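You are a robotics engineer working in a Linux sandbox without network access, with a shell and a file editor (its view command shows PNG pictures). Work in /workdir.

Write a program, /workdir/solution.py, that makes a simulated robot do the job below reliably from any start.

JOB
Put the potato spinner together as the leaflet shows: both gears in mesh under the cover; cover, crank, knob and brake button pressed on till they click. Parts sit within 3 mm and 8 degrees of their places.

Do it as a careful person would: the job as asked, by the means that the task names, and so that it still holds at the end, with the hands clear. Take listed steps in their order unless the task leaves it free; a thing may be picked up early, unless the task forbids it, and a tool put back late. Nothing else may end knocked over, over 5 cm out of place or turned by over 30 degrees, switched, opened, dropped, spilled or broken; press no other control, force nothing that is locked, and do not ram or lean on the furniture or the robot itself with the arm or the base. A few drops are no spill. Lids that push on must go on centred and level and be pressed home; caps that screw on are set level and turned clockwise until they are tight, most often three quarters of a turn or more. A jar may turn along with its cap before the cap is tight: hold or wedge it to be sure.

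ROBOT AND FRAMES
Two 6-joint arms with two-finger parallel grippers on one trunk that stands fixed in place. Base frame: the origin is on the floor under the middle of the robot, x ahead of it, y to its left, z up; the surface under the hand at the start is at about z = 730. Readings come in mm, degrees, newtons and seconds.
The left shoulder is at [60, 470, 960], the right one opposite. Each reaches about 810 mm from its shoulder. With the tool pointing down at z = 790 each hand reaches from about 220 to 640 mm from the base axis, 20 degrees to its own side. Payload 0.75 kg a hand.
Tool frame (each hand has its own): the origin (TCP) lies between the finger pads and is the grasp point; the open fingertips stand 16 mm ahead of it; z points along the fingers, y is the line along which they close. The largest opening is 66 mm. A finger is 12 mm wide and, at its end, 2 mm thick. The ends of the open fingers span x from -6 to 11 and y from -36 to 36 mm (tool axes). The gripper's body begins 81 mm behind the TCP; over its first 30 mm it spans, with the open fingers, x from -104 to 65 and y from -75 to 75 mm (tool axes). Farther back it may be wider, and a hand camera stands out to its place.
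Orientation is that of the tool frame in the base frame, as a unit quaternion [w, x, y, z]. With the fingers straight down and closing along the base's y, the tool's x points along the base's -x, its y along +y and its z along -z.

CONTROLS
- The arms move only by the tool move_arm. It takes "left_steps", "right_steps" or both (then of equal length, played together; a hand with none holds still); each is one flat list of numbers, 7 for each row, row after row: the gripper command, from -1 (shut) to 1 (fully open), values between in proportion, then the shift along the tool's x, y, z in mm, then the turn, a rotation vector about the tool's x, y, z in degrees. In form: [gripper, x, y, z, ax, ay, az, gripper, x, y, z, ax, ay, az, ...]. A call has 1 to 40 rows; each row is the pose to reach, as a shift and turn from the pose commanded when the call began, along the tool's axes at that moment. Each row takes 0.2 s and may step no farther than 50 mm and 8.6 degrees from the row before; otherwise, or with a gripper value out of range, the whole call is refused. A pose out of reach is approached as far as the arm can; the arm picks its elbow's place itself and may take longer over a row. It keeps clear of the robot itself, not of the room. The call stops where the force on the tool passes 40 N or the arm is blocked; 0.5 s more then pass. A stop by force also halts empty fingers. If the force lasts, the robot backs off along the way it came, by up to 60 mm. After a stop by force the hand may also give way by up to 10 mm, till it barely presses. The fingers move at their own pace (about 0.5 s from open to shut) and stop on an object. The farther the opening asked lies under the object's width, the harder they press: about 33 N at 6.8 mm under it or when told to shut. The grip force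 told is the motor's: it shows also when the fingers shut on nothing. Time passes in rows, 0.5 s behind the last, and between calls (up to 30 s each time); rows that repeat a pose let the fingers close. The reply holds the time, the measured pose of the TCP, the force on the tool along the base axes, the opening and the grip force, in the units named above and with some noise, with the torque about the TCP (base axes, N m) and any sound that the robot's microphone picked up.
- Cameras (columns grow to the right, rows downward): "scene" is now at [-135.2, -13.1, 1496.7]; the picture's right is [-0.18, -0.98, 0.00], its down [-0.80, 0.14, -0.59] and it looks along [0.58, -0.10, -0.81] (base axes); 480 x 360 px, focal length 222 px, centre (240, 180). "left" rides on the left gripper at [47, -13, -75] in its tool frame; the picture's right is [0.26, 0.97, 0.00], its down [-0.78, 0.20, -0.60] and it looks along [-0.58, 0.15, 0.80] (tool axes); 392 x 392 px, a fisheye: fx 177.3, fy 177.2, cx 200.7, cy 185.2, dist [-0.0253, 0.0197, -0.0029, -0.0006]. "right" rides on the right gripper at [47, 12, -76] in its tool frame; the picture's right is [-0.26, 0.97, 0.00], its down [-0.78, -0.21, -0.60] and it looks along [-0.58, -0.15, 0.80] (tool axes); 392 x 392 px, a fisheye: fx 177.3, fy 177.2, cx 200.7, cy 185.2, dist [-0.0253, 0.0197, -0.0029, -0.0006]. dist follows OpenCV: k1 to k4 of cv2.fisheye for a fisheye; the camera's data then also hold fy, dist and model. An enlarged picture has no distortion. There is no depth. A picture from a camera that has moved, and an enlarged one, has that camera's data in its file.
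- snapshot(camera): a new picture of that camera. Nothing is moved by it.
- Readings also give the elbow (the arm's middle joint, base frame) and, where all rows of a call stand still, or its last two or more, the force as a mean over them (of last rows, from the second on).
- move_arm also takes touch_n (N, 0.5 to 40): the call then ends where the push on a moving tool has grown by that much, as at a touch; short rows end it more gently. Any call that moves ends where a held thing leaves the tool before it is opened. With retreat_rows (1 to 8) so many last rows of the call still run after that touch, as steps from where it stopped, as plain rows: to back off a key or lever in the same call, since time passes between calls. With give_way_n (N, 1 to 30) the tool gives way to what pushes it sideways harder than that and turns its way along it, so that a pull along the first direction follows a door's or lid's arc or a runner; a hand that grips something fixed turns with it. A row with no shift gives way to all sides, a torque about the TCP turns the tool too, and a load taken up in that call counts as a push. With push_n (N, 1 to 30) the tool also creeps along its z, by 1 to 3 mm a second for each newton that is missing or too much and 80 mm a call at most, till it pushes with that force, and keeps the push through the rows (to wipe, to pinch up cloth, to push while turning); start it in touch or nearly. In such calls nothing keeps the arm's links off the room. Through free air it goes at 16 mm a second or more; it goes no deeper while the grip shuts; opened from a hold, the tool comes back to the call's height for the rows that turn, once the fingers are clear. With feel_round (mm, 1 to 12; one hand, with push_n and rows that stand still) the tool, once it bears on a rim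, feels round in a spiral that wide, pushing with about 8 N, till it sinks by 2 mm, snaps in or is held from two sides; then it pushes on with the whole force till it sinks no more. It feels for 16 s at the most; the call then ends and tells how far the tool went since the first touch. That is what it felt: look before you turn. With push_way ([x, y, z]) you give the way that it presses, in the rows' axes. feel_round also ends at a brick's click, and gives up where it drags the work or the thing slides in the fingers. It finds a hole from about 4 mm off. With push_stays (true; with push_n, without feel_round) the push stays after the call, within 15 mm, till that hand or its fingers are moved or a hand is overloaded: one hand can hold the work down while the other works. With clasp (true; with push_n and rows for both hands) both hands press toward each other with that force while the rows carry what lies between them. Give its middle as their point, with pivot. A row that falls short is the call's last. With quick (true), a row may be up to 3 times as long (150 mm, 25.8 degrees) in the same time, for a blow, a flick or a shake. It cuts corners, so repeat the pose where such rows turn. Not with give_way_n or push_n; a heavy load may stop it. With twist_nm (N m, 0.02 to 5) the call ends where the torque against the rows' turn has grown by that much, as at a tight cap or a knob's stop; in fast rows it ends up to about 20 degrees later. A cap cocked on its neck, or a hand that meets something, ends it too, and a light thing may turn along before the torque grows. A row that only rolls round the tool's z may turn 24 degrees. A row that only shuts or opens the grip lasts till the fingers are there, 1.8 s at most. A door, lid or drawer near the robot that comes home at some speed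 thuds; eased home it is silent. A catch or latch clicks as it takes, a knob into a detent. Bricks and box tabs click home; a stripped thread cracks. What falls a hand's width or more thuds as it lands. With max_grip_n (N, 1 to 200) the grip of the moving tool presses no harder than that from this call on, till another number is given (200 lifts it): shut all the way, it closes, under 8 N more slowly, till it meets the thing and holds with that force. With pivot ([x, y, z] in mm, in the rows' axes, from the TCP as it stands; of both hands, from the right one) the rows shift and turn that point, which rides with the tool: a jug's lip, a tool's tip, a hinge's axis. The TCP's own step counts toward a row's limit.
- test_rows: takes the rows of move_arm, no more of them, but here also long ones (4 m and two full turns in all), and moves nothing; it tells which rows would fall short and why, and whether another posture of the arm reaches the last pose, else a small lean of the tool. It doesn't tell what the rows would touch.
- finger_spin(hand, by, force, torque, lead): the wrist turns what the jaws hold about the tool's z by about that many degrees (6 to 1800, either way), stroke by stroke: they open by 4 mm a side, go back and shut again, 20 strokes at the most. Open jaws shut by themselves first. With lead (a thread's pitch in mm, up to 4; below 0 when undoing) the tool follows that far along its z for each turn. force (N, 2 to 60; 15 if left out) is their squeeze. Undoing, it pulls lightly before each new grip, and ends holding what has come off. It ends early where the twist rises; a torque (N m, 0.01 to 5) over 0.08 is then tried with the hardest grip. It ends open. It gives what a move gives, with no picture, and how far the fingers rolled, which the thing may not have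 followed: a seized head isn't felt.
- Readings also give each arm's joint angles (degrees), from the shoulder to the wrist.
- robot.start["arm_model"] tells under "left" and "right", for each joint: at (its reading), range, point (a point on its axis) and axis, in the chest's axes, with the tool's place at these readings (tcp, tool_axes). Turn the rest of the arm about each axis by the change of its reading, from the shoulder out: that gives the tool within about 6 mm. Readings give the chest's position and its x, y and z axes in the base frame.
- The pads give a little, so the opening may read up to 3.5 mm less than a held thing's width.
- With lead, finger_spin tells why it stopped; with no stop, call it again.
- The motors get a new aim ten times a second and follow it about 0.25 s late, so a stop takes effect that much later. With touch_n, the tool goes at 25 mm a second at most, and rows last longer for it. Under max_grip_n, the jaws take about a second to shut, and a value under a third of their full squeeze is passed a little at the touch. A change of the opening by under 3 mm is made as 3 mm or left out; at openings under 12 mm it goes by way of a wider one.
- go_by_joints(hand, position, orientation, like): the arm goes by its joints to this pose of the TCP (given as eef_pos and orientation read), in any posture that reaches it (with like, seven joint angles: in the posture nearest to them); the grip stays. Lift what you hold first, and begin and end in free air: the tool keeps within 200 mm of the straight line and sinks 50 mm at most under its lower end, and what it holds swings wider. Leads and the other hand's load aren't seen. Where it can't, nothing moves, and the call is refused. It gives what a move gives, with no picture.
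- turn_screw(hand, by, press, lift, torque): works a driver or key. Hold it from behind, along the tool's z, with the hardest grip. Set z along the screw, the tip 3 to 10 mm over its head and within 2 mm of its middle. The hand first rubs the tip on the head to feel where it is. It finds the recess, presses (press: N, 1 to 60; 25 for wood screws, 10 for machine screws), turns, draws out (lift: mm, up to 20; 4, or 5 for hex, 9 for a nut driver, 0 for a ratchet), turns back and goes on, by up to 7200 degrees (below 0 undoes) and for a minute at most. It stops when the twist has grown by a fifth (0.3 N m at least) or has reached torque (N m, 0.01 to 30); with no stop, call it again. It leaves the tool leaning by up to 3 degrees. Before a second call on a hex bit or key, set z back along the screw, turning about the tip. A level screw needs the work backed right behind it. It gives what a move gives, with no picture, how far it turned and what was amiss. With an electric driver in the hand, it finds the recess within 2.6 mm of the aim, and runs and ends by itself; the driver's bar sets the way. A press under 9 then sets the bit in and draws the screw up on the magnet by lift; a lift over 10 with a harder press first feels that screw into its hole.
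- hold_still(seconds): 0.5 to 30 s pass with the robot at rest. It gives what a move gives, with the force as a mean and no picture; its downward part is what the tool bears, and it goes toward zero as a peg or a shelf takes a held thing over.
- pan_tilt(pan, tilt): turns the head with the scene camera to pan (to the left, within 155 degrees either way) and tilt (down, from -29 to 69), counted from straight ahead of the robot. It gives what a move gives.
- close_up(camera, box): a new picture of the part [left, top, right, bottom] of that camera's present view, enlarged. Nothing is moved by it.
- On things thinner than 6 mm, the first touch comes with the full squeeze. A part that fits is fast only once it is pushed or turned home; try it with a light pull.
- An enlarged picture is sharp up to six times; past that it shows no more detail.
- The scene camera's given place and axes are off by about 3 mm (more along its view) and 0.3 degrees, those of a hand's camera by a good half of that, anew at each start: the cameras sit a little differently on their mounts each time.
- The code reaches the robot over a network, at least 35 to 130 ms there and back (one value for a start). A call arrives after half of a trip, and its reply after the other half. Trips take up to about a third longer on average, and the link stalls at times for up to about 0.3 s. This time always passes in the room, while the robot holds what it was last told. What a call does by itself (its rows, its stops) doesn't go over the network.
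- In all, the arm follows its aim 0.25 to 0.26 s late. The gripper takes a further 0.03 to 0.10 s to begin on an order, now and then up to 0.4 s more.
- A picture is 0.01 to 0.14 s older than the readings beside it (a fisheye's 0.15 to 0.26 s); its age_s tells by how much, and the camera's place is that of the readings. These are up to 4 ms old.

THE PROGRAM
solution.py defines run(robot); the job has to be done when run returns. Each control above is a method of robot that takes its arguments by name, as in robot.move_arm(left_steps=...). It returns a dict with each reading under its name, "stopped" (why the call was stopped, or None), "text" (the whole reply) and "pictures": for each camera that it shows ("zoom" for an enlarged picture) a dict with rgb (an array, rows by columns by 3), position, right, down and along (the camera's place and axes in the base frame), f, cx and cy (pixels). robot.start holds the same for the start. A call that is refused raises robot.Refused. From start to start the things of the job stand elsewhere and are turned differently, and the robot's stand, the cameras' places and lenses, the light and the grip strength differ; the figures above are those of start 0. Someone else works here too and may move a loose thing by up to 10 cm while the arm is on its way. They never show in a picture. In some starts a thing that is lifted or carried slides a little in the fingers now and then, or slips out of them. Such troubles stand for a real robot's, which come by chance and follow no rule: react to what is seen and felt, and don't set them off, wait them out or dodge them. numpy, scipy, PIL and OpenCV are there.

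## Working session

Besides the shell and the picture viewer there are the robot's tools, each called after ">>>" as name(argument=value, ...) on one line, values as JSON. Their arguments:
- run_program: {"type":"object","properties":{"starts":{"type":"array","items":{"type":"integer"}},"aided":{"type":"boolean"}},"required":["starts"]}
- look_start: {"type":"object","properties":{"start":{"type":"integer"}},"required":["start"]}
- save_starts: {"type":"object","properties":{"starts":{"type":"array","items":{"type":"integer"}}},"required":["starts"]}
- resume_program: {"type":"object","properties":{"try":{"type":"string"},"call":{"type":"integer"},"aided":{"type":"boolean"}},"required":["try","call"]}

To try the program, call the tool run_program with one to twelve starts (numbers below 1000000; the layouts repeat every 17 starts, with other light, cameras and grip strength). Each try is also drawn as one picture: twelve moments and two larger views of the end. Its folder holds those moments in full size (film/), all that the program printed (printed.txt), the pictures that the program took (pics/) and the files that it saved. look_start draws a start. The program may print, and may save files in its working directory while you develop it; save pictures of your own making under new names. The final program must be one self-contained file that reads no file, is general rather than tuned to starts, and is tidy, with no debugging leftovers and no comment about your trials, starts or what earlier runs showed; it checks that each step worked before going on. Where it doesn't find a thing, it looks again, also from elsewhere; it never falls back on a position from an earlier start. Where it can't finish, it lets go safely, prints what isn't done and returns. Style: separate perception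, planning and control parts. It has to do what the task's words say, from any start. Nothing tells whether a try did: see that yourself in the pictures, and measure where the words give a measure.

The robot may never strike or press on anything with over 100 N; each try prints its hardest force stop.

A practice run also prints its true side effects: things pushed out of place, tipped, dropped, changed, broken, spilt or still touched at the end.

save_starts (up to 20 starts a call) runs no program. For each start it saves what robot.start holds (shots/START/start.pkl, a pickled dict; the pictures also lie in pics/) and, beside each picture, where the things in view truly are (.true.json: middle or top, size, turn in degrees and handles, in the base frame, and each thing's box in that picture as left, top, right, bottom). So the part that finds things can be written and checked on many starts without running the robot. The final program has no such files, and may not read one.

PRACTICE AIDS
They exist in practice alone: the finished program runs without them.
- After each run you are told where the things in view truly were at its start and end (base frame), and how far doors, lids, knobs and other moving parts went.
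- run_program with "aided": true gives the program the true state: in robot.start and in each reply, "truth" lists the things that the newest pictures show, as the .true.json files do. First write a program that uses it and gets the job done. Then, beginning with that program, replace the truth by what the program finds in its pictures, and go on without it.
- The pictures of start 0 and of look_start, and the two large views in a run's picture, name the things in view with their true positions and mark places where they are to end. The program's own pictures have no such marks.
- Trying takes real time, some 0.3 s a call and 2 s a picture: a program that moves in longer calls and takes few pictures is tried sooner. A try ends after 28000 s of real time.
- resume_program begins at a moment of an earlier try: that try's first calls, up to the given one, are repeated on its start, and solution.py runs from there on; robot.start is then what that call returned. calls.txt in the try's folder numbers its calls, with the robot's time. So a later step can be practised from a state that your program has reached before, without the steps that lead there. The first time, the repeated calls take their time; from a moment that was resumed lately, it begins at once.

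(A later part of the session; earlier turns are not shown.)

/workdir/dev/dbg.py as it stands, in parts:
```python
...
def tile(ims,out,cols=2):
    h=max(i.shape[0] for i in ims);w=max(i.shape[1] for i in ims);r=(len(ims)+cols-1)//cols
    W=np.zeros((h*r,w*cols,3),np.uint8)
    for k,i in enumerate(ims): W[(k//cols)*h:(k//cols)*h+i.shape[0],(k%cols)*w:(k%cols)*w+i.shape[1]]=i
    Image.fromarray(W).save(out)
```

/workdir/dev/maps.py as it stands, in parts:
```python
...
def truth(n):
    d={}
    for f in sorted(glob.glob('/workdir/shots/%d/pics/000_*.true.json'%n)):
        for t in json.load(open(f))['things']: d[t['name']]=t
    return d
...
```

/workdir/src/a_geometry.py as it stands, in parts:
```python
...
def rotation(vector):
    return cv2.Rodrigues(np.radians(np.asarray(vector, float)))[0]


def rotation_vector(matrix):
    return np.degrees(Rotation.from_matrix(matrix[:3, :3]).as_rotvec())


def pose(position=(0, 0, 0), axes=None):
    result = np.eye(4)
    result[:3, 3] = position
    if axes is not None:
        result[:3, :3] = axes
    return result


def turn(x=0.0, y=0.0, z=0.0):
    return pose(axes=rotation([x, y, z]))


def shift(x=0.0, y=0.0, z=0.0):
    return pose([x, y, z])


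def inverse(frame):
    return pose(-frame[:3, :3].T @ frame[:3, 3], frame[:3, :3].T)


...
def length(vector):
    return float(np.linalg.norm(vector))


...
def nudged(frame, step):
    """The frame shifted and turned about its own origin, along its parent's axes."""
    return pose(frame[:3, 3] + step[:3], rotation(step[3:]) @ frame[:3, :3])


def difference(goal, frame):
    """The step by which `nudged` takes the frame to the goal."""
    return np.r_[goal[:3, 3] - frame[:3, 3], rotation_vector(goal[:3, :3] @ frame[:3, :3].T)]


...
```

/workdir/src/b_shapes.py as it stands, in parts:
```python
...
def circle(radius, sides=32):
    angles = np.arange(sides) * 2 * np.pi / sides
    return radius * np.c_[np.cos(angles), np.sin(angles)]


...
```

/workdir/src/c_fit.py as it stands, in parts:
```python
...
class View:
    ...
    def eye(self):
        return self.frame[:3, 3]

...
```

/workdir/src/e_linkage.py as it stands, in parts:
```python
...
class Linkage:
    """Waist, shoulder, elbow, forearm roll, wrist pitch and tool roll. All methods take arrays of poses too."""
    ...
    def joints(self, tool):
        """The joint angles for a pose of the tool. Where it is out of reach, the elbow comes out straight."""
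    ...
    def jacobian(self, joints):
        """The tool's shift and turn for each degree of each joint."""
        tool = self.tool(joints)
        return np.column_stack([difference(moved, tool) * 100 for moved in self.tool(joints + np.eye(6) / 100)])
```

```bash
cd /workdir; cat > dev/rec.py <<'EOF'
import pickle,sys,builtins,numpy as np
sys.path[:0]=['/workdir/src','/workdir/dev']
np.set_printoptions(precision=2,suppress=True,linewidth=190)
class Rec:
    "records every call"
    def __init__(s,robot):
        s._r=robot;s.start=robot.start;s.Refused=robot.Refused;s.log=[];s.truth={};s._note(robot.start)
    def _note(s,r):
        for t in r.get('truth') or []: s.truth[t['name']]=t
    def __getattr__(s,n):
        if n.startswith('_'): raise AttributeError(n)
        f=getattr(s._r,n)
        def g(**k):
            r=f(**k);s.log.append((n,k,r));s._note(r);return r
        return g
    def save(s): pickle.dump(dict(start=s.start,log=s.log),open('log.pkl','wb'))
_out=None
def P(*a):
    global _out
    if _out is None:_out=open('out.txt','w')
    print(*a,file=_out,flush=True)
EOF
cat > src/h_arm.py <<'EOF'
from e_linkage import *
# ============================================================================
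# Control: one arm
# ============================================================================

PLAY = np.array([0.28, 0.6, 0.45, 0.25, 0.3, 0.35])
WIDEST = 66.0


class Arm:
    """Moves one arm. Its joints read a little off (`offsets`) and stick, so that they trail their aim (`lag`)."""

    def __init__(self, robot, side):
        self.robot, self.side = robot, side
        self.linkage = Linkage(robot.start, side)
        self.offsets, self.lag, self.opening = np.zeros(6), np.zeros(6), WIDEST
        self.read(robot.start)

    def read(self, reply):
        w, x, y, z = reply[self.side + "_orientation"]
        self.reading = pose(reply[self.side + "_eef_pos"], Rotation.from_quat([x, y, z, w]).as_matrix())
        self.joints = self.linkage.joints(self.reading)
        self.force = np.array(reply.get(self.side + "_mean force", reply[self.side + "_contact_force"]))
        self.gap = reply[self.side + "_finger_gap"]

    @property
    def tool(self):
        return self.linkage.tool(self.joints + self.offsets)

    def way_to(self, tool):
        """The change of the joints that takes the tool to a pose."""
        return self.linkage.joints(tool) - self.offsets - self.joints

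    def send(self, changes, rests=1, **options):
        """One call, whose rows change the joints' aim by so much."""
        before, aim = self.joints, self.joints + self.lag
        steps = inverse(self.linkage.tool(aim)) @ self.linkage.tool(aim + np.array([*changes, *[changes[-1]] * rests]))
        rows = [[2 * self.opening / WIDEST - 1, *step[:3, 3], *rotation_vector(step)] for step in steps]
        reply = self.robot.move_arm(**{self.side + "_steps": [float(value) for value in np.ravel(rows)]}, **options)
        self.read(reply)
        self.lag = np.zeros(6) if reply["stopped"] else self.lag + changes[-1] + before - self.joints
        return reply

    def slack(self, way):
        """What the aim must add to a change so that the joints start to move."""
        return (np.sign(way) * PLAY - self.lag) * np.clip(np.abs(way) / 0.1, 0, 0.8)

    def nudge(self, tool):
        way = self.way_to(tool)
        self.send([way + self.slack(way)])
        self.lag = np.clip(self.lag, -PLAY, PLAY)

    def follow(self, path):
        """Moves smoothly through a list of true joint angles."""
        path = np.array([self.joints, *(np.array(path) - self.offsets)])
        dense = np.concatenate([np.linspace(a, b, 20, endpoint=False) for a, b in zip(path, path[1:])] + [path[-1:]])
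        tools = self.linkage.tool(dense)
        steps = np.abs([difference(b, a) for a, b in zip(tools, tools[1:])])
        effort = np.max([np.linalg.norm(steps[:, :3], axis=1) / 28, np.linalg.norm(steps[:, 3:], axis=1) / 5,
                         np.abs(np.diff(dense, axis=0)).max(axis=1) / 7], axis=0)
        spent = np.r_[0, np.cumsum(effort + 1e-9)]
        count = int(np.ceil(spent[-1])) + 1
        share = np.linspace(0, 1, count + 1)[1:]
        share -= 0.5 * np.sin(2 * np.pi * share) / (2 * np.pi)
        rows = np.column_stack([np.interp(share * spent[-1], spent, column) for column in dense.T])
        origin = path[0]
        for first in range(0, count, 20):
            chunk = rows[first:first + 20]
            reply = self.send(chunk - origin, rests=int(first + 20 >= count))
            self.lag, origin = np.clip(self.lag, -PLAY, PLAY), chunk[-1]
            if reply["stopped"]:
                return False
        return True
EOF
cat > solution.py <<'EOF'
import sys; sys.path.insert(0,'/workdir/dev')
from rec import *
from h_arm import *
def run(robot):
    R=Rec(robot);rng=np.random.default_rng(0);data=[]
    DOWN=turn(y=180)
    for side,p,az,tilt in (('left',(480,40,900),-45,20),('left',(330,300,850),10,0),('right',(500,30,900),50,33)):
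        a=Arm(R,side)
        if R.log: a.read(R.log[-1][2])
        T=shift(*p)@turn(z=az)@turn(y=-tilt)@DOWN
        if side=='right': pass
        a.follow([a.linkage.joints(shift(z=60)@T),a.linkage.joints(T)]);P(side,'arrive',difference(T,a.tool))
        for k in range(12):
            G=nudged(T,np.r_[rng.normal(0,1.5,3),rng.normal(0,.5,3)])
            e=[]
            for i in range(5):
                w=a.way_to(G);l0=a.lag.copy();q0=a.joints;s=a.slack(w)
                a.nudge(G);d=difference(G,a.tool);e+=[length(d[:3])]
                data.append((side,k,i,w,l0,s,a.joints-q0,a.force,R.log[-1][2][side+'_wrist_torque'],a.joints))
            P(np.array(e),d)
        for z in range(1,13):
            G=shift(z=-2*z)@T;a.nudge(G);P('down',difference(G,a.tool),a.force)
        a.follow([a.linkage.joints(shift(z=100)@T),a.linkage.joints(shift(330,400 if side=='left' else -400,1000)@DOWN)])
    pickle.dump(data,open('data.pkl','wb'));R.save()
EOF
```

```text
(no output)
```

>>> run_program(starts=[0])

```text
start 0: the program ran to its end; ended at 233 s after 224 calls; force stops 0; side effects: none; picture: runs/009_start0/film.png
truly, at the start (base frame, mm): spinner bowl middle [490.0, 43.0, 777.0], turned -91.0 degrees; spinner basket middle [523.0, 249.0, 782.0], turned 83.0 degrees; spinner lid middle [472.0, -266.0, 749.0], turned -7.0 degrees; small gear middle [261.0, -9.0, 738.0], turned 25.0 degrees; large gear middle [300.0, 86.0, 747.0], turned -168.0 degrees; gear cover middle [292.0, 229.0, 742.0], turned 146.0 degrees; spinner crank middle [327.0, -10.0, 744.0], turned 74.0 degrees; crank knob middle [297.0, -224.0, 743.0], turned 121.0 degrees; brake button middle [309.0, -133.0, 742.0], turned -158.0 degrees; yellow silk gerbera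 middle [335.0, -512.0, 759.0], turned 106.0 degrees
truly, at the end (base frame, mm): spinner bowl middle [490.0, 43.0, 777.0], turned -91.0 degrees; spinner basket middle [523.0, 249.0, 782.0], turned 83.0 degrees; spinner lid middle [472.0, -266.0, 749.0], turned -7.0 degrees; small gear middle [261.0, -9.0, 738.0], turned 25.0 degrees; large gear middle [300.0, 86.0, 747.0], turned -168.0 degrees; gear cover middle [292.0, 229.0, 742.0], turned 146.0 degrees; spinner crank middle [327.0, -10.0, 744.0], turned 74.0 degrees; crank knob middle [297.0, -224.0, 743.0], turned 121.0 degrees; brake button middle [309.0, -133.0, 742.0], turned -158.0 degrees; yellow silk gerbera middle [335.0, -512.0, 759.0], turned 106.0 degrees; yellow silk gerbera middle [445.0, -512.0, 759.0], turned 106.0 degrees; wooden flower rest middle [390.0, -542.0, 746.0], turned -90.0 degrees; yellow silk gerbera middle [280.0, -572.0, 759.0], turned -74.0 degrees; yellow silk gerbera middle [390.0, -572.0, 759.0], turned -74.0 degrees; yellow silk gerbera middle [500.0, -572.0, 759.0], turned -74.0 degrees
```

```bash
cd /workdir; cat runs/009_start0/out.txt
```

```text
left arrive [ 0.2   3.8  -6.3   0.28  0.22  0.06]
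[1.62 2.86 2.98 2.18 2.01] [-1.11  0.2   1.66  0.04  0.19  0.28]
[1.86 2.14 1.6  2.38 2.36] [ 0.46 -0.58  2.24  0.09  0.09  0.11]
[7.09 3.99 3.89 3.7  1.37] [-0.49  0.17 -1.27  0.21  0.07 -0.08]
[1.97 0.34 0.71 1.68 1.32] [-0.38  0.76  1.01  0.16  0.07  0.18]
[3.83 1.4  1.89 1.74 2.06] [ 1.06  0.44 -1.72  0.19 -0.43 -0.1 ]
[1.09 3.77 1.21 0.55 2.07] [-0.91  1.29 -1.34  0.44  0.21 -0.17]
[0.84 1.74 3.09 2.12 0.89] [ 0.82  0.11 -0.32  0.03 -0.31  0.22]
[4.59 1.5  2.69 0.33 2.11] [-1.08  1.57 -0.9   0.51  0.19 -0.12]
[5.29 0.85 2.08 2.82 1.51] [-0.3  -0.23 -1.46 -0.05 -0.04  0.3 ]
[1.84 4.41 2.09 1.81 0.97] [-0.63  0.69 -0.26  0.07  0.26  0.1 ]
[3.59 2.06 0.8  3.28 0.9 ] [-0.45 -0.65  0.41 -0.26  0.14  0.25]
[5.32 2.63 2.31 0.92 2.12] [ 1.18 -1.42 -1.05 -0.15 -0.06  0.16]
down [-0.8  -0.3  -4.5   0.12  0.38 -0.13] [-7.8  9.2 -1.2]
down [-1.    0.9   0.6   0.24  0.33 -0.22] [-2.6  3.2  0.7]
down [ 1.3   0.1   1.6   0.11 -0.08  0.29] [ 0.5 -2.   1.9]
down [ 1.1  -1.    1.2  -0.33 -0.26  0.26] [-7.4  7.8  0. ]
down [ 0.    0.1  -0.5   0.07  0.06  0.16] [-0.1 -0.3  3.5]
down [ 0.6  -0.7   0.6  -0.11 -0.13  0.01] [ 1.5 -0.7  3.1]
down [-0.7  -1.2   1.4  -0.23  0.02 -0.39] [0.  1.1 2.5]
down [ 0.6   0.4   0.9   0.1  -0.36 -0.3 ] [ 0.6 -0.3  2.4]
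down [ 0.8  -0.3   2.1  -0.06 -0.13  0.38] [ 3.4 -3.1  0.7]
down [-0.6  -0.6   0.7  -0.2   0.29  0.1 ] [-4.7  5.2  1.7]
down [-1.   -0.1   0.8  -0.19  0.27 -0.05] [-4.2  5.8  1.1]
down [-0.8  -0.2   0.6  -0.19  0.27 -0.05] [ 2.7 -3.2  1.4]
left arrive [-5.4  -1.9  -4.4   0.06  0.58 -0.21]
[1.7  0.53 1.36 0.8  1.89] [-0.39  1.57 -0.97  0.21  0.21  0.25]
[1.32 1.09 0.83 0.28 0.23] [ 0.07  0.2   0.08  0.01  0.07 -0.06]
[1.67 0.76 0.4  1.27 1.26] [ 0.98 -0.75 -0.23  0.06 -0.2   0.4 ]
[0.95 0.52 0.79 0.7  0.95] [ 0.77 -0.04  0.55  0.1   0.05 -0.04]
[1.65 2.22 0.18 0.75 0.76] [ 0.44 -0.08 -0.61  0.27 -0.35  0.17]
[1.19 1.88 1.68 1.93 1.95] [-1.55  1.09 -0.49  0.35  0.19  0.33]
[2.   2.29 1.1  1.79 1.29] [ 0.62 -1.12  0.13 -0.16 -0.17 -0.11]
[1.   1.67 1.57 1.31 1.5 ] [ 0.64 -1.34  0.23 -0.3   0.13  0.26]
[0.61 1.05 0.43 0.49 1.69] [-1.42 -0.43  0.81  0.05  0.46  0.44]
[1.55 0.89 1.53 1.93 1.68] [-1.23 -1.11 -0.25 -0.25  0.42  0.38]
[1.39 0.61 0.6  1.31 0.46] [-0.46 -0.02 -0.02 -0.12  0.07 -0.21]
[1.13 1.52 0.84 1.15 0.45] [ 0.05  0.34 -0.29  0.   -0.06  0.32]
down [-0.7   0.9  -1.2  -0.01  0.11  0.24] [-4.9  2.7  0.6]
down [-1.9   2.   -0.5   0.32  0.26 -0.21] [ 0.1 -0.8  2.8]
down [ 0.1  -0.6   1.3   0.21  0.25 -0.1 ] [-1.9 -0.1  2.5]
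down [ 0.9  -2.3   1.   -0.32 -0.26 -0.21] [-4.5  4.2 -0.1]
down [-0.5   0.9  -0.2   0.34  0.03 -0.21] [-4.9  3.1  1.6]
down [-0.5   0.5  -0.3   0.22  0.13  0.02] [ 1.3 -0.1  3.2]
down [0.2  0.3  0.4  0.22 0.13 0.02] [0.9 0.  3.2]
down [-0.1  -0.7   1.   -0.34 -0.03 -0.1 ] [-4.4  2.3  0.5]
down [-1.1   0.7   0.3   0.09  0.24 -0.33] [ 0.5 -1.   3.5]
down [ 0.4   0.    0.9  -0.09 -0.24  0.02] [ 0.2 -0.8  2.8]
down [ 0.3   0.1   0.6  -0.09 -0.24  0.13] [ 0.  -1.6  2.6]
down [ 0.6  -1.4   1.7  -0.26  0.32  0.24] [ 0.1 -0.2  2.3]
right arrive [ 0.8  -2.9  -5.   -0.32  0.08  0.04]
[2.15 1.4  1.85 1.94 1.15] [ 0.48 -0.94 -0.45  0.01  0.01  0.14]
[7.37 6.91 8.26 1.33 1.23] [-0.13  0.33 -1.17  0.06  0.23  0.09]
[7.27 0.48 2.7  1.43 1.74] [-0.45 -0.46  1.62 -0.25  0.25 -0.22]
[8.36 1.   1.7  2.92 2.71] [ 0.   -0.85 -2.58 -0.4   0.11 -0.02]
[2.27 2.2  5.88 4.08 0.72] [-0.13  0.68 -0.2   0.08 -0.05 -0.11]
[1.98 1.08 0.43 0.86 2.25] [-0.98 -1.23 -1.61 -0.37  0.25  0.08]
[2.83 2.61 3.3  1.44 1.4 ] [-0.01  1.34  0.42  0.12 -0.29  0.09]
[5.42 4.15 2.71 3.35 3.58] [ 0.79  0.68  3.43  0.27 -0.37  0.25]
[5.56 1.87 2.57 1.69 1.36] [-0.47  1.22  0.38  0.32  0.2   0.1 ]
[2.65 5.17 1.35 1.09 4.71] [ 1.59  0.48  4.4   0.28 -0.38 -0.04]
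[3.77 3.14 1.53 1.31 2.87] [ 0.21  0.29  2.85  0.22 -0.17 -0.08]
[2.07 2.96 4.   3.4  1.44] [ 0.1   0.77  1.22  0.05 -0.1   0.21]
down [-1.4  -1.4   1.2  -0.06  0.2  -0.1 ] [ 7.9 10.7 -0.6]
down [ 0.3   0.2   3.8  -0.21 -0.15  0.06] [ 9.8 12.5 -1. ]
down [ 0.4   1.7   1.7   0.35 -0.48  0.46] [-4.4 -3.9 -2.6]
down [-0.4   0.6  -0.3  -0.05 -0.14  0.41] [5.9 6.9 1.8]
down [ 0.6   0.1   0.8  -0.18  0.02 -0.27] [4.2 5.1 2.3]
down [ 0.2   1.5  -0.6   0.24  0.22 -0.26] [-5.9 -6.7  0.5]
down [-0.7  -1.5  -1.4  -0.28 -0.18 -0.07] [ -9.3 -10.8   0.1]
down [-1.7  -1.5  -2.3  -0.38  0.29 -0.03] [6.6 6.7 0.3]
down [-0.4   0.5   1.8  -0.05  0.29  0.19] [ 8.1  6.8 -1. ]
down [ 0.3   0.7   0.   -0.08 -0.09 -0.01] [-4.1 -4.4 -0.3]
down [ 0.1  -0.    0.2   0.08 -0.17  0.05] [ -8.6 -10.1  -0.4]
down [-0.6  -0.4  -0.7  -0.28  0.18  0.23] [-1.  -0.7  0.9]
```

```bash
cd /workdir/dev; cat > t8.py <<'EOF'
from dbg import *
from e_linkage import *
D=pickle.load(open('../runs/009_start0/data.pkl','rb'));L=pickle.load(open('../runs/009_start0/log.pkl','rb'))
W,H=260,260;ims=[]
for b in range(3):
    d=D[b*60:b*60+60];k=Linkage(L['start'],d[0][0])
    cmd=np.cumsum([x[3]+x[5] for x in d],0);q=np.cumsum([x[6] for x in d],0);dq=np.array([x[6] for x in d])
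    lag=cmd-q
    tau=np.array([(k.jacobian(x[9])*np.r_[[180/np.pi/1000]*3,1,1,1][:,None]).T@np.r_[x[7],x[8]] for x in d])
    print('q',d[0][9])
    for j in range(6):
        up=dq[:,j]>.12;dn=dq[:,j]<-.12
        A=np.c_[lag[:,j],np.ones(60)];c=np.linalg.lstsq(A,tau[:,j],rcond=None)[0]
        print(j,'up %.2f±%.2f dn %.2f±%.2f half %.2f'%(lag[up,j].mean(),lag[up,j].std(),lag[dn,j].mean(),lag[dn,j].std(),(lag[up,j].mean()-lag[dn,j].mean())/2),'K %.2f Nm/deg'%c[0],'res %.3f'%(A@c-tau[:,j]).std(),'tau up/dn %.2f %.2f'%(tau[up,j].mean(),tau[dn,j].mean()))
        im=np.full((H,W,3),255,np.uint8);cv2.line(im,(0,H//2),(W,H//2),(200,200,200))
        for a,e in zip(lag[:,j]-lag[:,j].mean(),dq[:,j]): cv2.circle(im,(int(W/2+a*150),int(H/2-e*110)),2,(0,0,255),-1)
        cv2.rectangle(im,(0,0),(W-1,H-1),(0,0,0));ims.append(im)
tile(ims,'../pics/a.png',6)
EOF
python t8.py
```

```text
q [-45.89  40.36  61.7    0.65  58.09  -1.23]
0 up -0.12±0.09 dn -0.59±0.05 half 0.23 K -0.88 Nm/deg res 0.271 tau up/dn -0.18 0.32
1 up 0.01±0.15 dn -1.56±0.21 half 0.78 K -0.23 Nm/deg res 0.986 tau up/dn 0.61 0.42
2 up -0.48±0.31 dn -1.01±0.22 half 0.27 K -3.13 Nm/deg res 1.718 tau up/dn -2.00 1.80
3 up 0.18±0.11 dn 0.12±0.16 half 0.03 K 0.03 Nm/deg res 0.117 tau up/dn 0.01 0.02
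4 up 0.45±0.23 dn 0.38±0.28 half 0.04 K -0.73 Nm/deg res 1.545 tau up/dn 0.49 -0.96
5 up -0.28±0.28 dn -0.49±0.21 half 0.11 K -0.13 Nm/deg res 0.049 tau up/dn -0.03 0.05
q [-31.94   6.79 124.93  -0.4   47.9  -42.58]
0 up 0.59±0.08 dn 0.15±0.15 half 0.22 K -0.65 Nm/deg res 0.206 tau up/dn -0.10 0.17
1 up 0.28±0.10 dn -0.61±0.11 half 0.44 K -0.31 Nm/deg res 0.458 tau up/dn 0.27 0.26
2 up -0.42±0.15 dn -1.03±0.22 half 0.30 K -4.16 Nm/deg res 0.670 tau up/dn -1.51 1.60
3 up -0.20±0.15 dn -0.22±0.17 half 0.01 K -0.15 Nm/deg res 0.140 tau up/dn 0.01 -0.00
4 up 0.28±0.15 dn 0.16±0.16 half 0.06 K -0.36 Nm/deg res 0.832 tau up/dn 0.26 -0.30
5 up 0.85±0.21 dn 0.67±0.36 half 0.09 K -0.08 Nm/deg res 0.056 tau up/dn -0.05 0.05
q [48.46 47.49 52.8   1.39 46.41 -2.87]
0 up 0.47±0.05 dn -0.08±0.05 half 0.28 K -0.93 Nm/deg res 0.387 tau up/dn -0.32 0.34
1 up -0.12±0.18 dn -1.70±0.17 half 0.79 K -0.09 Nm/deg res 1.014 tau up/dn 0.48 0.51
2 up 0.04±0.28 dn -0.46±0.44 half 0.25 K -2.96 Nm/deg res 1.700 tau up/dn -1.96 1.93
3 up -0.08±0.19 dn -0.23±0.23 half 0.08 K -0.03 Nm/deg res 0.117 tau up/dn 0.02 -0.06
4 up 0.04±0.27 dn -0.12±0.28 half 0.08 K -0.23 Nm/deg res 1.619 tau up/dn 0.64 -0.45
5 up 0.51±0.26 dn 0.22±0.27 half 0.14 K -0.10 Nm/deg res 0.054 tau up/dn -0.06 0.03
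```

View /workdir/pics/a.png

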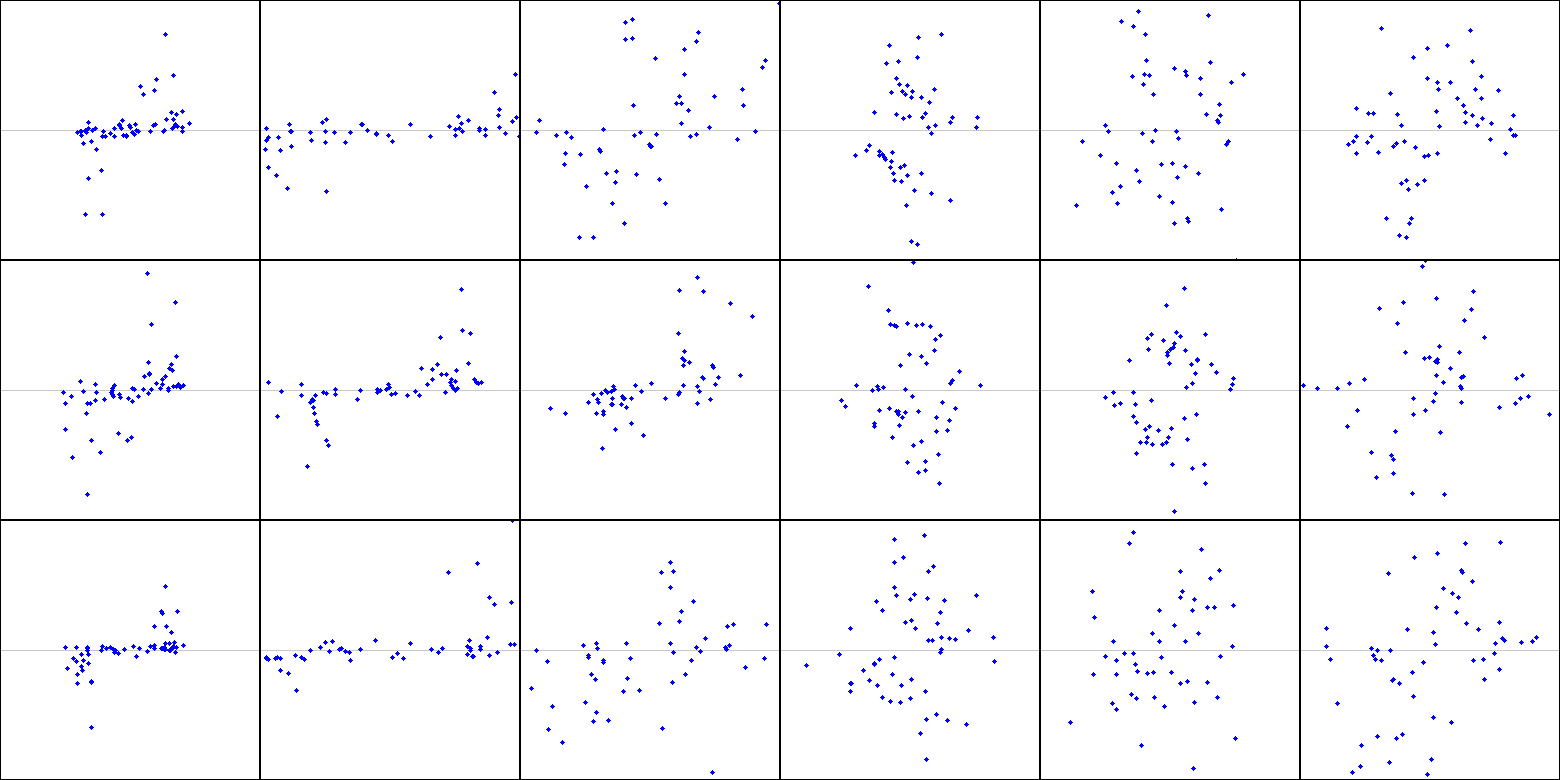

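```bash
cd /workdir/dev; cat > t9.py <<'EOF'
from dbg import *
from e_linkage import *
import lib0
L=pickle.load(open('../runs/009_start0/log.pkl','rb'))
k=Linkage(L['start'],'left');C=lib0.pose(L['start'],'left');prev=None;rows=[]
for n,kw,r in L['log']:
    if 'left_steps' not in kw: continue
    st=np.reshape(kw['left_steps'],(-1,7))[-1];C=C@pose(st[1:4],rotation(st[4:]))
    qa=k.joints(C);q=k.joints(lib0.pose(r,'left'));q2=np.array(r['left_joint angles'])[k.used]*k.senses
    rows.append((qa,q,q2,r['left_mean force'] if 'left_mean force' in r else r['left_contact_force'],r['time_s']))
for i in range(2,34):
    a,b=rows[i],rows[i-1];print('%5.1f'%a[4],'dcmd',a[0]-b[0],'dq',a[1]-b[1],'lag',a[0]-a[1],np.round(a[3],0))
A=np.array([r[0]-r[1] for r in rows]);dq=np.diff([r[1] for r in rows],axis=0,prepend=0)
for sl in (slice(3,70),slice(80,145)):
  for j in range(6):
    up=dq[sl,j]>.12;dn=dq[sl,j]<-.12;l=A[sl,j];print(j,'up %.2f±%.2f dn %.2f±%.2f'%(l[up].mean(),l[up].std(),l[dn].mean(),l[dn].std()))
EOF
python t9.py
```

```text
  5.5 dcmd [ 0.01 -0.2   0.12  0.04 -0.22 -0.08] dq [ 0.05 -0.05  0.37  0.12 -0.51 -0.15] lag [ 0.24 -0.83  1.11  0.14 -0.77 -0.21] [ 4. -4.  1.]
  6.4 dcmd [-0.26 -0.16 -0.75 -0.4   0.53  0.56] dq [-0.   -0.01 -0.05 -0.28  0.32  0.11] lag [-0.02 -0.98  0.41  0.02 -0.56  0.24] [ 1. -1. -2.]
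  7.4 dcmd [-0.14 -0.14 -0.19  0.38 -0.18 -0.  ] dq [-0.05 -0.03  0.01  0.15 -0.3   0.04] lag [-0.1  -1.1   0.21  0.25 -0.44  0.2 ] [ 1. -0. -2.]
  8.4 dcmd [ 0.07 -0.12 -0.2   0.04  0.27 -0.24] dq [ 0.08  0.07 -0.18  0.02 -0.11  0.34] lag [-0.11 -1.29  0.2   0.27 -0.06 -0.38] [ 7. -6. -1.]
  9.3 dcmd [ 0.69 -0.42  1.64 -1.13 -1.34  1.  ] dq [ 0.46 -0.07  0.57 -1.01 -0.57  0.74] lag [ 0.12 -1.64  1.26  0.15 -0.83 -0.12] [ 8. -8. -0.]
 10.3 dcmd [-0.4  -0.36  0.36  0.39 -0.29 -0.52] dq [-0.06 -0.42  0.81  0.41 -0.61 -0.11] lag [-0.23 -1.58  0.82  0.13 -0.52 -0.53] [  9. -10.  -1.]
 11.3 dcmd [-0.04  0.66 -0.8  -0.41  0.54 -0.2 ] dq [ 0.07 -0.1  -0.41 -0.25  0.63 -0.46] lag [-0.34 -0.82  0.42 -0.03 -0.61 -0.26] [-3.  4. -1.]
 12.2 dcmd [-0.1   0.46 -0.06  0.37 -0.5   0.61] dq [-0.05  0.01 -0.15  0.11 -0.3   0.47] lag [-0.39 -0.37  0.52  0.23 -0.8  -0.13] [-4.  5. -1.]
 13.2 dcmd [-0.05  0.16  0.7   0.03 -0.01 -0.53] dq [-0.03  0.01  0.83 -0.03 -0.72 -0.06] lag [-0.41 -0.22  0.38  0.29 -0.1  -0.6 ] [ 4. -4.  2.]
 14.2 dcmd [-0.61 -1.21  0.78  0.41  0.51 -0.69] dq [-0.77  0.05  0.65  0.63  0.43 -0.96] lag [-0.25 -1.48  0.52  0.07 -0.02 -0.33] [10. -9. -2.]
 15.2 dcmd [ 0.48 -0.32 -0.68 -0.45  0.06  0.62] dq [ 0.01 -0.56  0.08 -0.55  0.14  0.13] lag [ 0.22 -1.25 -0.24  0.18 -0.1   0.17] [ 4. -4. -3.]
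 16.2 dcmd [ 0.15  1.01 -0.63  0.42 -0.44  0.16] dq [ 0.16  0.12 -0.98  0.6  -0.01  0.22] lag [ 0.21 -0.36  0.11 -0.01 -0.53  0.1 ] [-6.  6. -0.]
 17.1 dcmd [-0.05  0.18  0.78 -0.44 -0.12 -0.46] dq [-0.    0.    0.02 -0.23 -0.03 -0.23] lag [ 0.17 -0.18  0.87 -0.22 -0.61 -0.13] [-3.  2.  2.]
 18.1 dcmd [-0.03  0.12  0.33 -0.05 -0.03  0.41] dq [ 0.04  0.03  0.31 -0.14 -0.1   0.16] lag [ 0.1  -0.08  0.89 -0.12 -0.54  0.12] [ 1. -2.  3.]
 19.1 dcmd [ 0.2   0.85 -2.54  1.34  2.31 -0.91] dq [ 0.04  0.68 -1.6   0.87  2.13 -0.48] lag [ 0.26  0.09 -0.04  0.35 -0.37 -0.31] [-8.  9. -1.]
 20.0 dcmd [ 0.06  0.18 -0.24  0.15 -0.44  0.47] dq [ 0.03  0.16 -0.22  0.35 -0.32 -0.21] lag [ 0.29  0.11 -0.07  0.16 -0.49  0.38] [-8.  8. -0.]
 21.0 dcmd [ 0.03  0.02 -0.03 -0.44  0.45  0.31] dq [ 0.1   0.12 -0.07 -0.41  0.07  0.36] lag [ 0.23  0.02 -0.03  0.13 -0.11  0.34] [-6.  6. -0.]
 22.0 dcmd [-0.37 -0.98  0.4   0.4   0.01 -0.36] dq [-0.06  0.05 -0.13  0.47  0.51  0.03] lag [-0.09 -1.01  0.5   0.06 -0.61 -0.05] [-3.  3. -1.]
 22.9 dcmd [-0.02 -0.2   0.44 -0.42 -0.51 -0.29] dq [ 0.01 -0.02  0.18 -0.39 -0.8   0.15] lag [-0.12 -1.2   0.76  0.04 -0.32 -0.49] [ 8. -7.  1.]
 23.9 dcmd [ 0.58 -0.25  0.63 -1.11 -1.15  0.93] dq [ 0.36 -0.1   1.01 -1.33 -1.37  0.66] lag [ 0.1  -1.35  0.38  0.26 -0.1  -0.22] [ 10. -10.  -1.]
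 24.9 dcmd [-0.41 -0.16 -0.79  0.45  0.52 -0.51] dq [-0.06 -0.01 -0.66  0.12  1.07 -0.11] lag [-0.25 -1.49  0.26  0.6  -0.65 -0.63] [ 0.  1. -4.]
 25.8 dcmd [-0.06 -0.14  0.69  0.26 -0.6  -0.2 ] dq [-0.   -0.15  0.24  0.66 -0.85 -0.22] lag [-0.31 -1.48  0.71  0.2  -0.4  -0.61] [ 10. -10.  -1.]
 26.8 dcmd [-0.05  0.1  -0.09 -0.48  0.53  0.2 ] dq [-0.   -0.03  0.22 -0.23  0.23  0.19] lag [-0.36 -1.35  0.39 -0.06 -0.1  -0.6 ] [ 11. -10.  -1.]
 27.8 dcmd [-0.05  0.4  -0.59 -0.17  0.02 -0.19] dq [-0.02 -0.04 -0.48 -0.64  0.49 -0.13] lag [-0.39 -0.91  0.27  0.41 -0.58 -0.65] [-3.  4. -2.]
 28.7 dcmd [-0.39  0.68 -0.56  0.96  1.14 -0.59] dq [-0.44 -0.05 -0.02  1.29  0.5  -0.98] lag [-0.34 -0.19 -0.26  0.09  0.06 -0.27] [-5.  7. -2.]
 29.7 dcmd [ 0.31  0.22 -0.26 -0.47  0.21  0.64] dq [ 0.04  0.13 -0.85 -0.47  0.94  0.44] lag [-0.07 -0.1   0.33  0.08 -0.68 -0.06] [-7.  7. -1.]
 30.6 dcmd [ 0.05  0.1   0.82  0.4  -0.73 -0.33] dq [-0.01 -0.06  0.83  0.41 -1.26 -0.24] lag [-0.01  0.05  0.32  0.07 -0.14 -0.16] [-2.  3.  2.]
 31.6 dcmd [ 0.07  0.14 -0.71 -0.41  0.58  0.36] dq [-0.01  0.13 -0.31 -0.18  0.61 -0.09] lag [ 0.08  0.06 -0.07 -0.15 -0.17  0.29] [-8.  7. -2.]
 32.6 dcmd [ 0.08  0.02  0.56 -0.12 -0.47  0.28] dq [ 0.05 -0.01 -0.04 -0.22 -0.4   0.13] lag [ 0.11  0.09  0.53 -0.05 -0.24  0.45] [ 1. -1.  3.]
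 33.5 dcmd [-0.73 -1.06  0.19  1.75  0.43 -1.67] dq [-0.37  0.05 -0.06  1.46  0.53 -0.81] lag [-0.25 -1.02  0.78  0.25 -0.34 -0.42] [ 6. -6.  0.]
 34.5 dcmd [ 0.18 -0.22  0.15 -0.18 -0.5  -0.29] dq [-0.03 -0.11  0.24  0.16  0.04 -0.5 ] lag [-0.05 -1.13  0.69 -0.09 -0.88 -0.21] [-4.  4. -3.]
 35.5 dcmd [ 0.2  -0.04 -0.72 -0.24 -0.27  0.61] dq [-0.02  0.1  -0.67 -0.34 -0.11 -0.05] lag [ 0.16 -1.26  0.63  0.02 -1.04  0.45] [-2.  2. -3.]
0 up 0.14±0.09 dn -0.32±0.05
1 up -0.07±0.13 dn -1.62±0.21
2 up 0.72±0.26 dn 0.25±0.21
3 up 0.15±0.12 dn 0.08±0.16
4 up -0.38±0.23 dn -0.40±0.26
5 up -0.04±0.27 dn -0.26±0.26
0 up 0.12±0.08 dn -0.31±0.14
1 up 0.31±0.13 dn -0.64±0.07
2 up 0.51±0.13 dn -0.05±0.20
3 up 0.58±0.17 dn 0.52±0.17
4 up 0.07±0.16 dn -0.05±0.18
5 up -0.38±0.21 dn -0.55±0.34
```

```bash
cd /workdir; cat > solution.py <<'EOF'
import sys; sys.path.insert(0,'/workdir/dev')
from rec import *
from h_arm import *
def run(robot):
    R=Rec(robot);DOWN=turn(y=180)
    a=Arm(R,'left');T=shift(480,40,900)@turn(z=-45)@turn(y=-20)@DOWN
    a.follow([a.linkage.joints(shift(z=60)@T),a.linkage.joints(T)])
    q0=a.joints.copy();out={}
    def rec(name,seq,rests=1,n=1):
        o=[];q=a.joints.copy()
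        for d in seq:
            a.send([d*(i+1)/n for i in range(n)],rests=rests);o.append(a.joints-q)
        out[name]=(np.cumsum(seq,0),np.array(o))
    Z=np.zeros(6);E=np.eye(6)
    rec('zero',[Z]*8)
    for j in (5,4,2,1,0,3):
        s=.15 if j in(0,3,4,5) else .25
        rec('ramp%d'%j,[E[j]*s]*8+[-E[j]*s]*12+[E[j]*s]*6)
    rec('zero2',[Z]*8)
    rec('slow4',[E[4],-E[4]]*4,n=8)
    rec('fast4',[E[4],-E[4]]*4)
    rec('slow2',[E[2]*1.5,-E[2]*1.5]*4,n=8)
    rec('fast2',[E[2]*1.5,-E[2]*1.5]*4)
    pickle.dump(out,open('data.pkl','wb'));R.save()
EOF
cat > dev/t10.py <<'EOF'
from dbg import *
D=pickle.load(open(sys.argv[1]+'/data.pkl','rb'));ims=[]
cols=[(0,0,0),(255,0,0),(0,160,0),(0,0,255),(255,0,255),(0,190,190)]
for n,(c,q) in D.items():
    im=np.full((300,400,3),255,np.uint8);X=lambda i:int(10+i*380/len(c));Y=lambda v:int(190-v*85)
    for g in(-1,0,1,2):cv2.line(im,(0,Y(g)),(400,Y(g)),(220,220,220))
    for j in range(6):
        cv2.polylines(im,[np.array([(X(i),Y(v)) for i,v in enumerate(np.r_[0,q[:,j]])])],False,cols[j],1,cv2.LINE_AA)
        if np.abs(c[:,j]).max()>0:
            for i,v in enumerate(np.r_[0,c[:,j]]):cv2.circle(im,(X(i),Y(v)),2,cols[j],-1)
    cv2.putText(im,n,(4,14),0,.5,(0,0,0));ims.append(im)
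tile(ims,'/workdir/pics/a.png',4)
EOF
```

```text
(no output)
```

>>> run_program(starts=[0])

```text
start 0: the program ran to its end; ended at 223 s after 205 calls; force stops 0; side effects: none; picture: runs/010_start0/film.png
truly, at the start (base frame, mm): spinner bowl middle [490.0, 43.0, 777.0], turned -91.0 degrees; spinner basket middle [523.0, 249.0, 782.0], turned 83.0 degrees; spinner lid middle [472.0, -266.0, 749.0], turned -7.0 degrees; small gear middle [261.0, -9.0, 738.0], turned 25.0 degrees; large gear middle [300.0, 86.0, 747.0], turned -168.0 degrees; gear cover middle [292.0, 229.0, 742.0], turned 146.0 degrees; spinner crank middle [327.0, -10.0, 744.0], turned 74.0 degrees; crank knob middle [297.0, -224.0, 743.0], turned 121.0 degrees; brake button middle [309.0, -133.0, 742.0], turned -158.0 degrees; yellow silk gerbera middle [335.0, -512.0, 759.0], turned 106.0 degrees
truly, at the end (base frame, mm): spinner bowl middle [490.0, 43.0, 777.0], turned -91.0 degrees; spinner basket middle [523.0, 249.0, 782.0], turned 83.0 degrees; spinner lid middle [472.0, -266.0, 749.0], turned -7.0 degrees; small gear middle [261.0, -9.0, 738.0], turned 25.0 degrees; large gear middle [300.0, 86.0, 747.0], turned -168.0 degrees; gear cover middle [292.0, 229.0, 742.0], turned 146.0 degrees; spinner crank middle [327.0, -10.0, 744.0], turned 74.0 degrees; crank knob middle [297.0, -224.0, 743.0], turned 121.0 degrees; brake button middle [309.0, -133.0, 742.0], turned -158.0 degrees; spinner leaflet middle [730.0, -78.0, 863.0], turned -94.0 degrees; yellow silk gerbera middle [335.0, -512.0, 759.0], turned 106.0 degrees
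```

```bash
cd /workdir/dev; python t10.py ../runs/010_start0
```

```text
(no output)
```

View /workdir/pics/a.png

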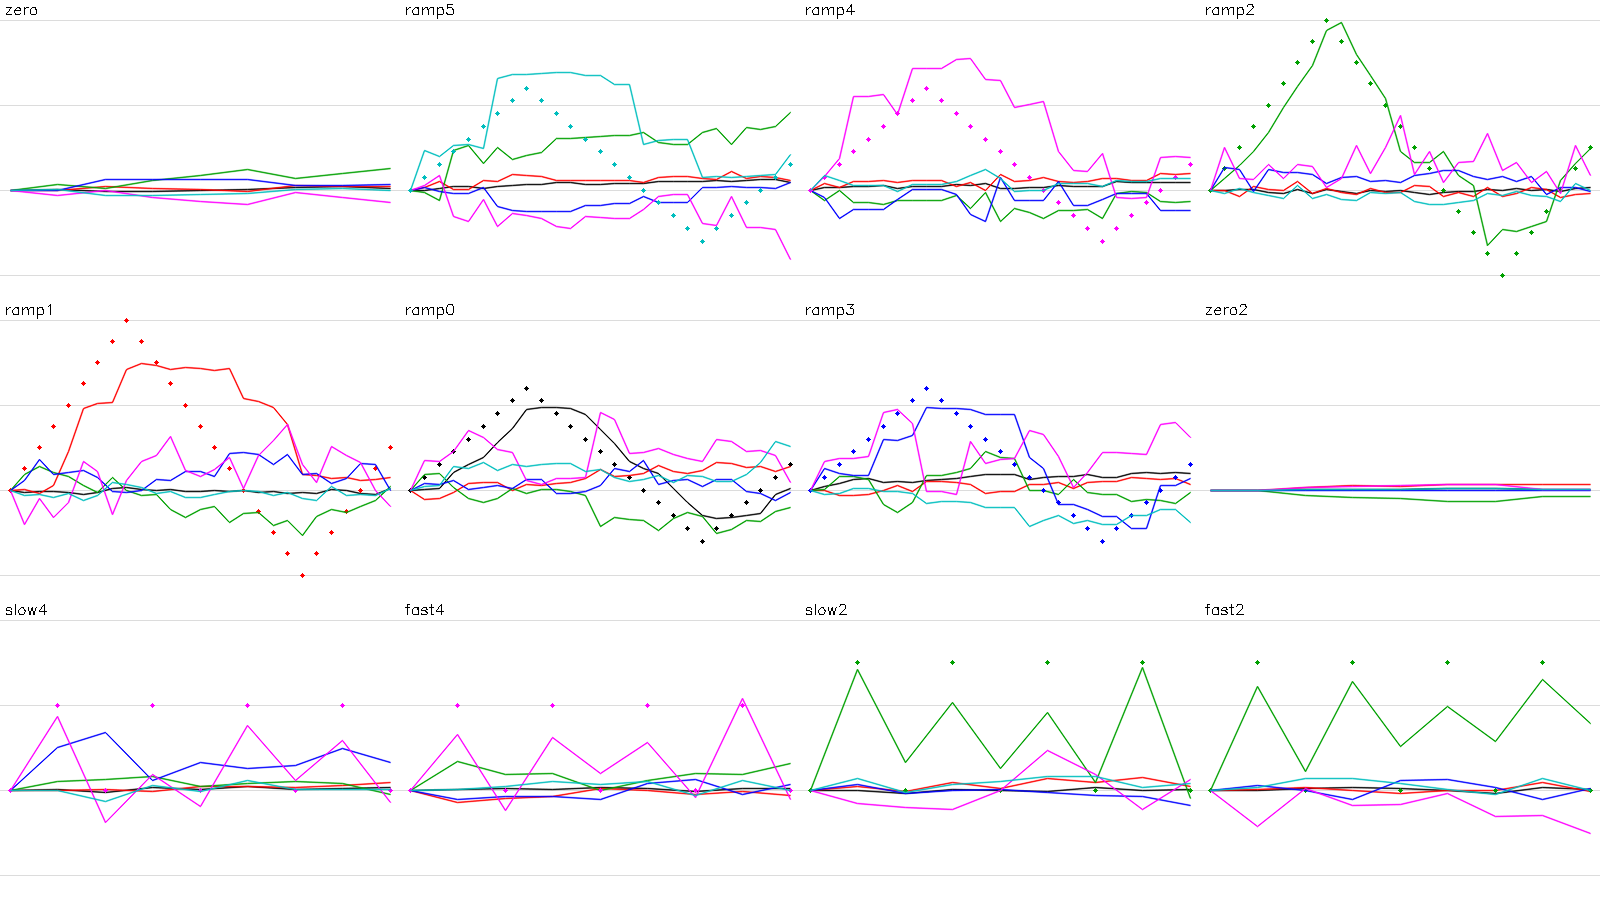

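```bash
cd /workdir; cat > solution.py <<'EOF'
import sys; sys.path.insert(0,'/workdir/dev')
from rec import *
from h_arm import *
def run(robot):
    R=Rec(robot);DOWN=turn(y=180)
    a=Arm(R,'left');T=shift(480,40,900)@turn(z=-45)@turn(y=-20)@DOWN
    a.follow([a.linkage.joints(shift(z=60)@T),a.linkage.joints(T)])
    out={}
    def rec(name,step,rests=1,n=1,**k):
        o=[];T0=a.tool;q0=a.joints
        for i in range(16):
            s=np.array(step,float)*(-1)**i
            rows=[[1,*(s*(j+1)/n)] for j in range(n)]+[[1,*s]]*rests
            r=R.move_arm(left_steps=[float(v) for v in np.ravel(rows)],**k);a.read(r)
            o.append(np.r_[difference(a.tool,T0),a.joints-q0,a.force,r['left_wrist_torque']])
        o=np.array(o);out[name]=o;P(name,'pose',o[:,:6].std(0),'q',o[:,6:12].std(0),'F',o[:,12:].std(0))
    rec('0',[0]*6)
    rec('.01',[0,0,.01,0,0,0])
    rec('.1',[0,0,.1,0,0,0])
    rec('.4',[0,0,.4,0,0,0])
    rec('roll.1',[0,0,0,0,0,.1])
    rec('.4 rest0',[0,0,.4,0,0,0],rests=0)
    rec('.4 rest8',[0,0,.4,0,0,0],rests=8)
    rec('.4 n8',[0,0,.4,0,0,0],n=8)
    rec('.4 touch',[0,0,.4,0,0,0],touch_n=25)
    rec('.4 quick',[0,0,.4,0,0,0],quick=True)
    rec('.4 giveway',[0,0,.4,0,0,0],give_way_n=30)
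    pickle.dump(out,open('data.pkl','wb'));R.save()
    P(out['.4']);P(out['.4 rest8'])
EOF
```

```text
(no output)
```

>>> run_program(starts=[0])

```text
start 0: the program ran to its end; ended at 215 s after 177 calls; force stops 0; side effects: none; picture: runs/011_start0/film.png
truly, at the start (base frame, mm): spinner bowl middle [490.0, 43.0, 777.0], turned -91.0 degrees; spinner basket middle [523.0, 249.0, 782.0], turned 83.0 degrees; spinner lid middle [472.0, -266.0, 749.0], turned -7.0 degrees; small gear middle [261.0, -9.0, 738.0], turned 25.0 degrees; large gear middle [300.0, 86.0, 747.0], turned -168.0 degrees; gear cover middle [292.0, 229.0, 742.0], turned 146.0 degrees; spinner crank middle [327.0, -10.0, 744.0], turned 74.0 degrees; crank knob middle [297.0, -224.0, 743.0], turned 121.0 degrees; brake button middle [309.0, -133.0, 742.0], turned -158.0 degrees; yellow silk gerbera middle [335.0, -512.0, 759.0], turned 106.0 degrees
truly, at the end (base frame, mm): spinner bowl middle [490.0, 43.0, 777.0], turned -91.0 degrees; spinner basket middle [523.0, 249.0, 782.0], turned 83.0 degrees; spinner lid middle [472.0, -266.0, 749.0], turned -7.0 degrees; small gear middle [261.0, -9.0, 738.0], turned 25.0 degrees; large gear middle [300.0, 86.0, 747.0], turned -168.0 degrees; gear cover middle [292.0, 229.0, 742.0], turned 146.0 degrees; spinner crank middle [327.0, -10.0, 744.0], turned 74.0 degrees; crank knob middle [297.0, -224.0, 743.0], turned 121.0 degrees; brake button middle [309.0, -133.0, 742.0], turned -158.0 degrees; spinner leaflet middle [730.0, -78.0, 863.0], turned -94.0 degrees; yellow silk gerbera middle [335.0, -512.0, 759.0], turned 106.0 degrees
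```

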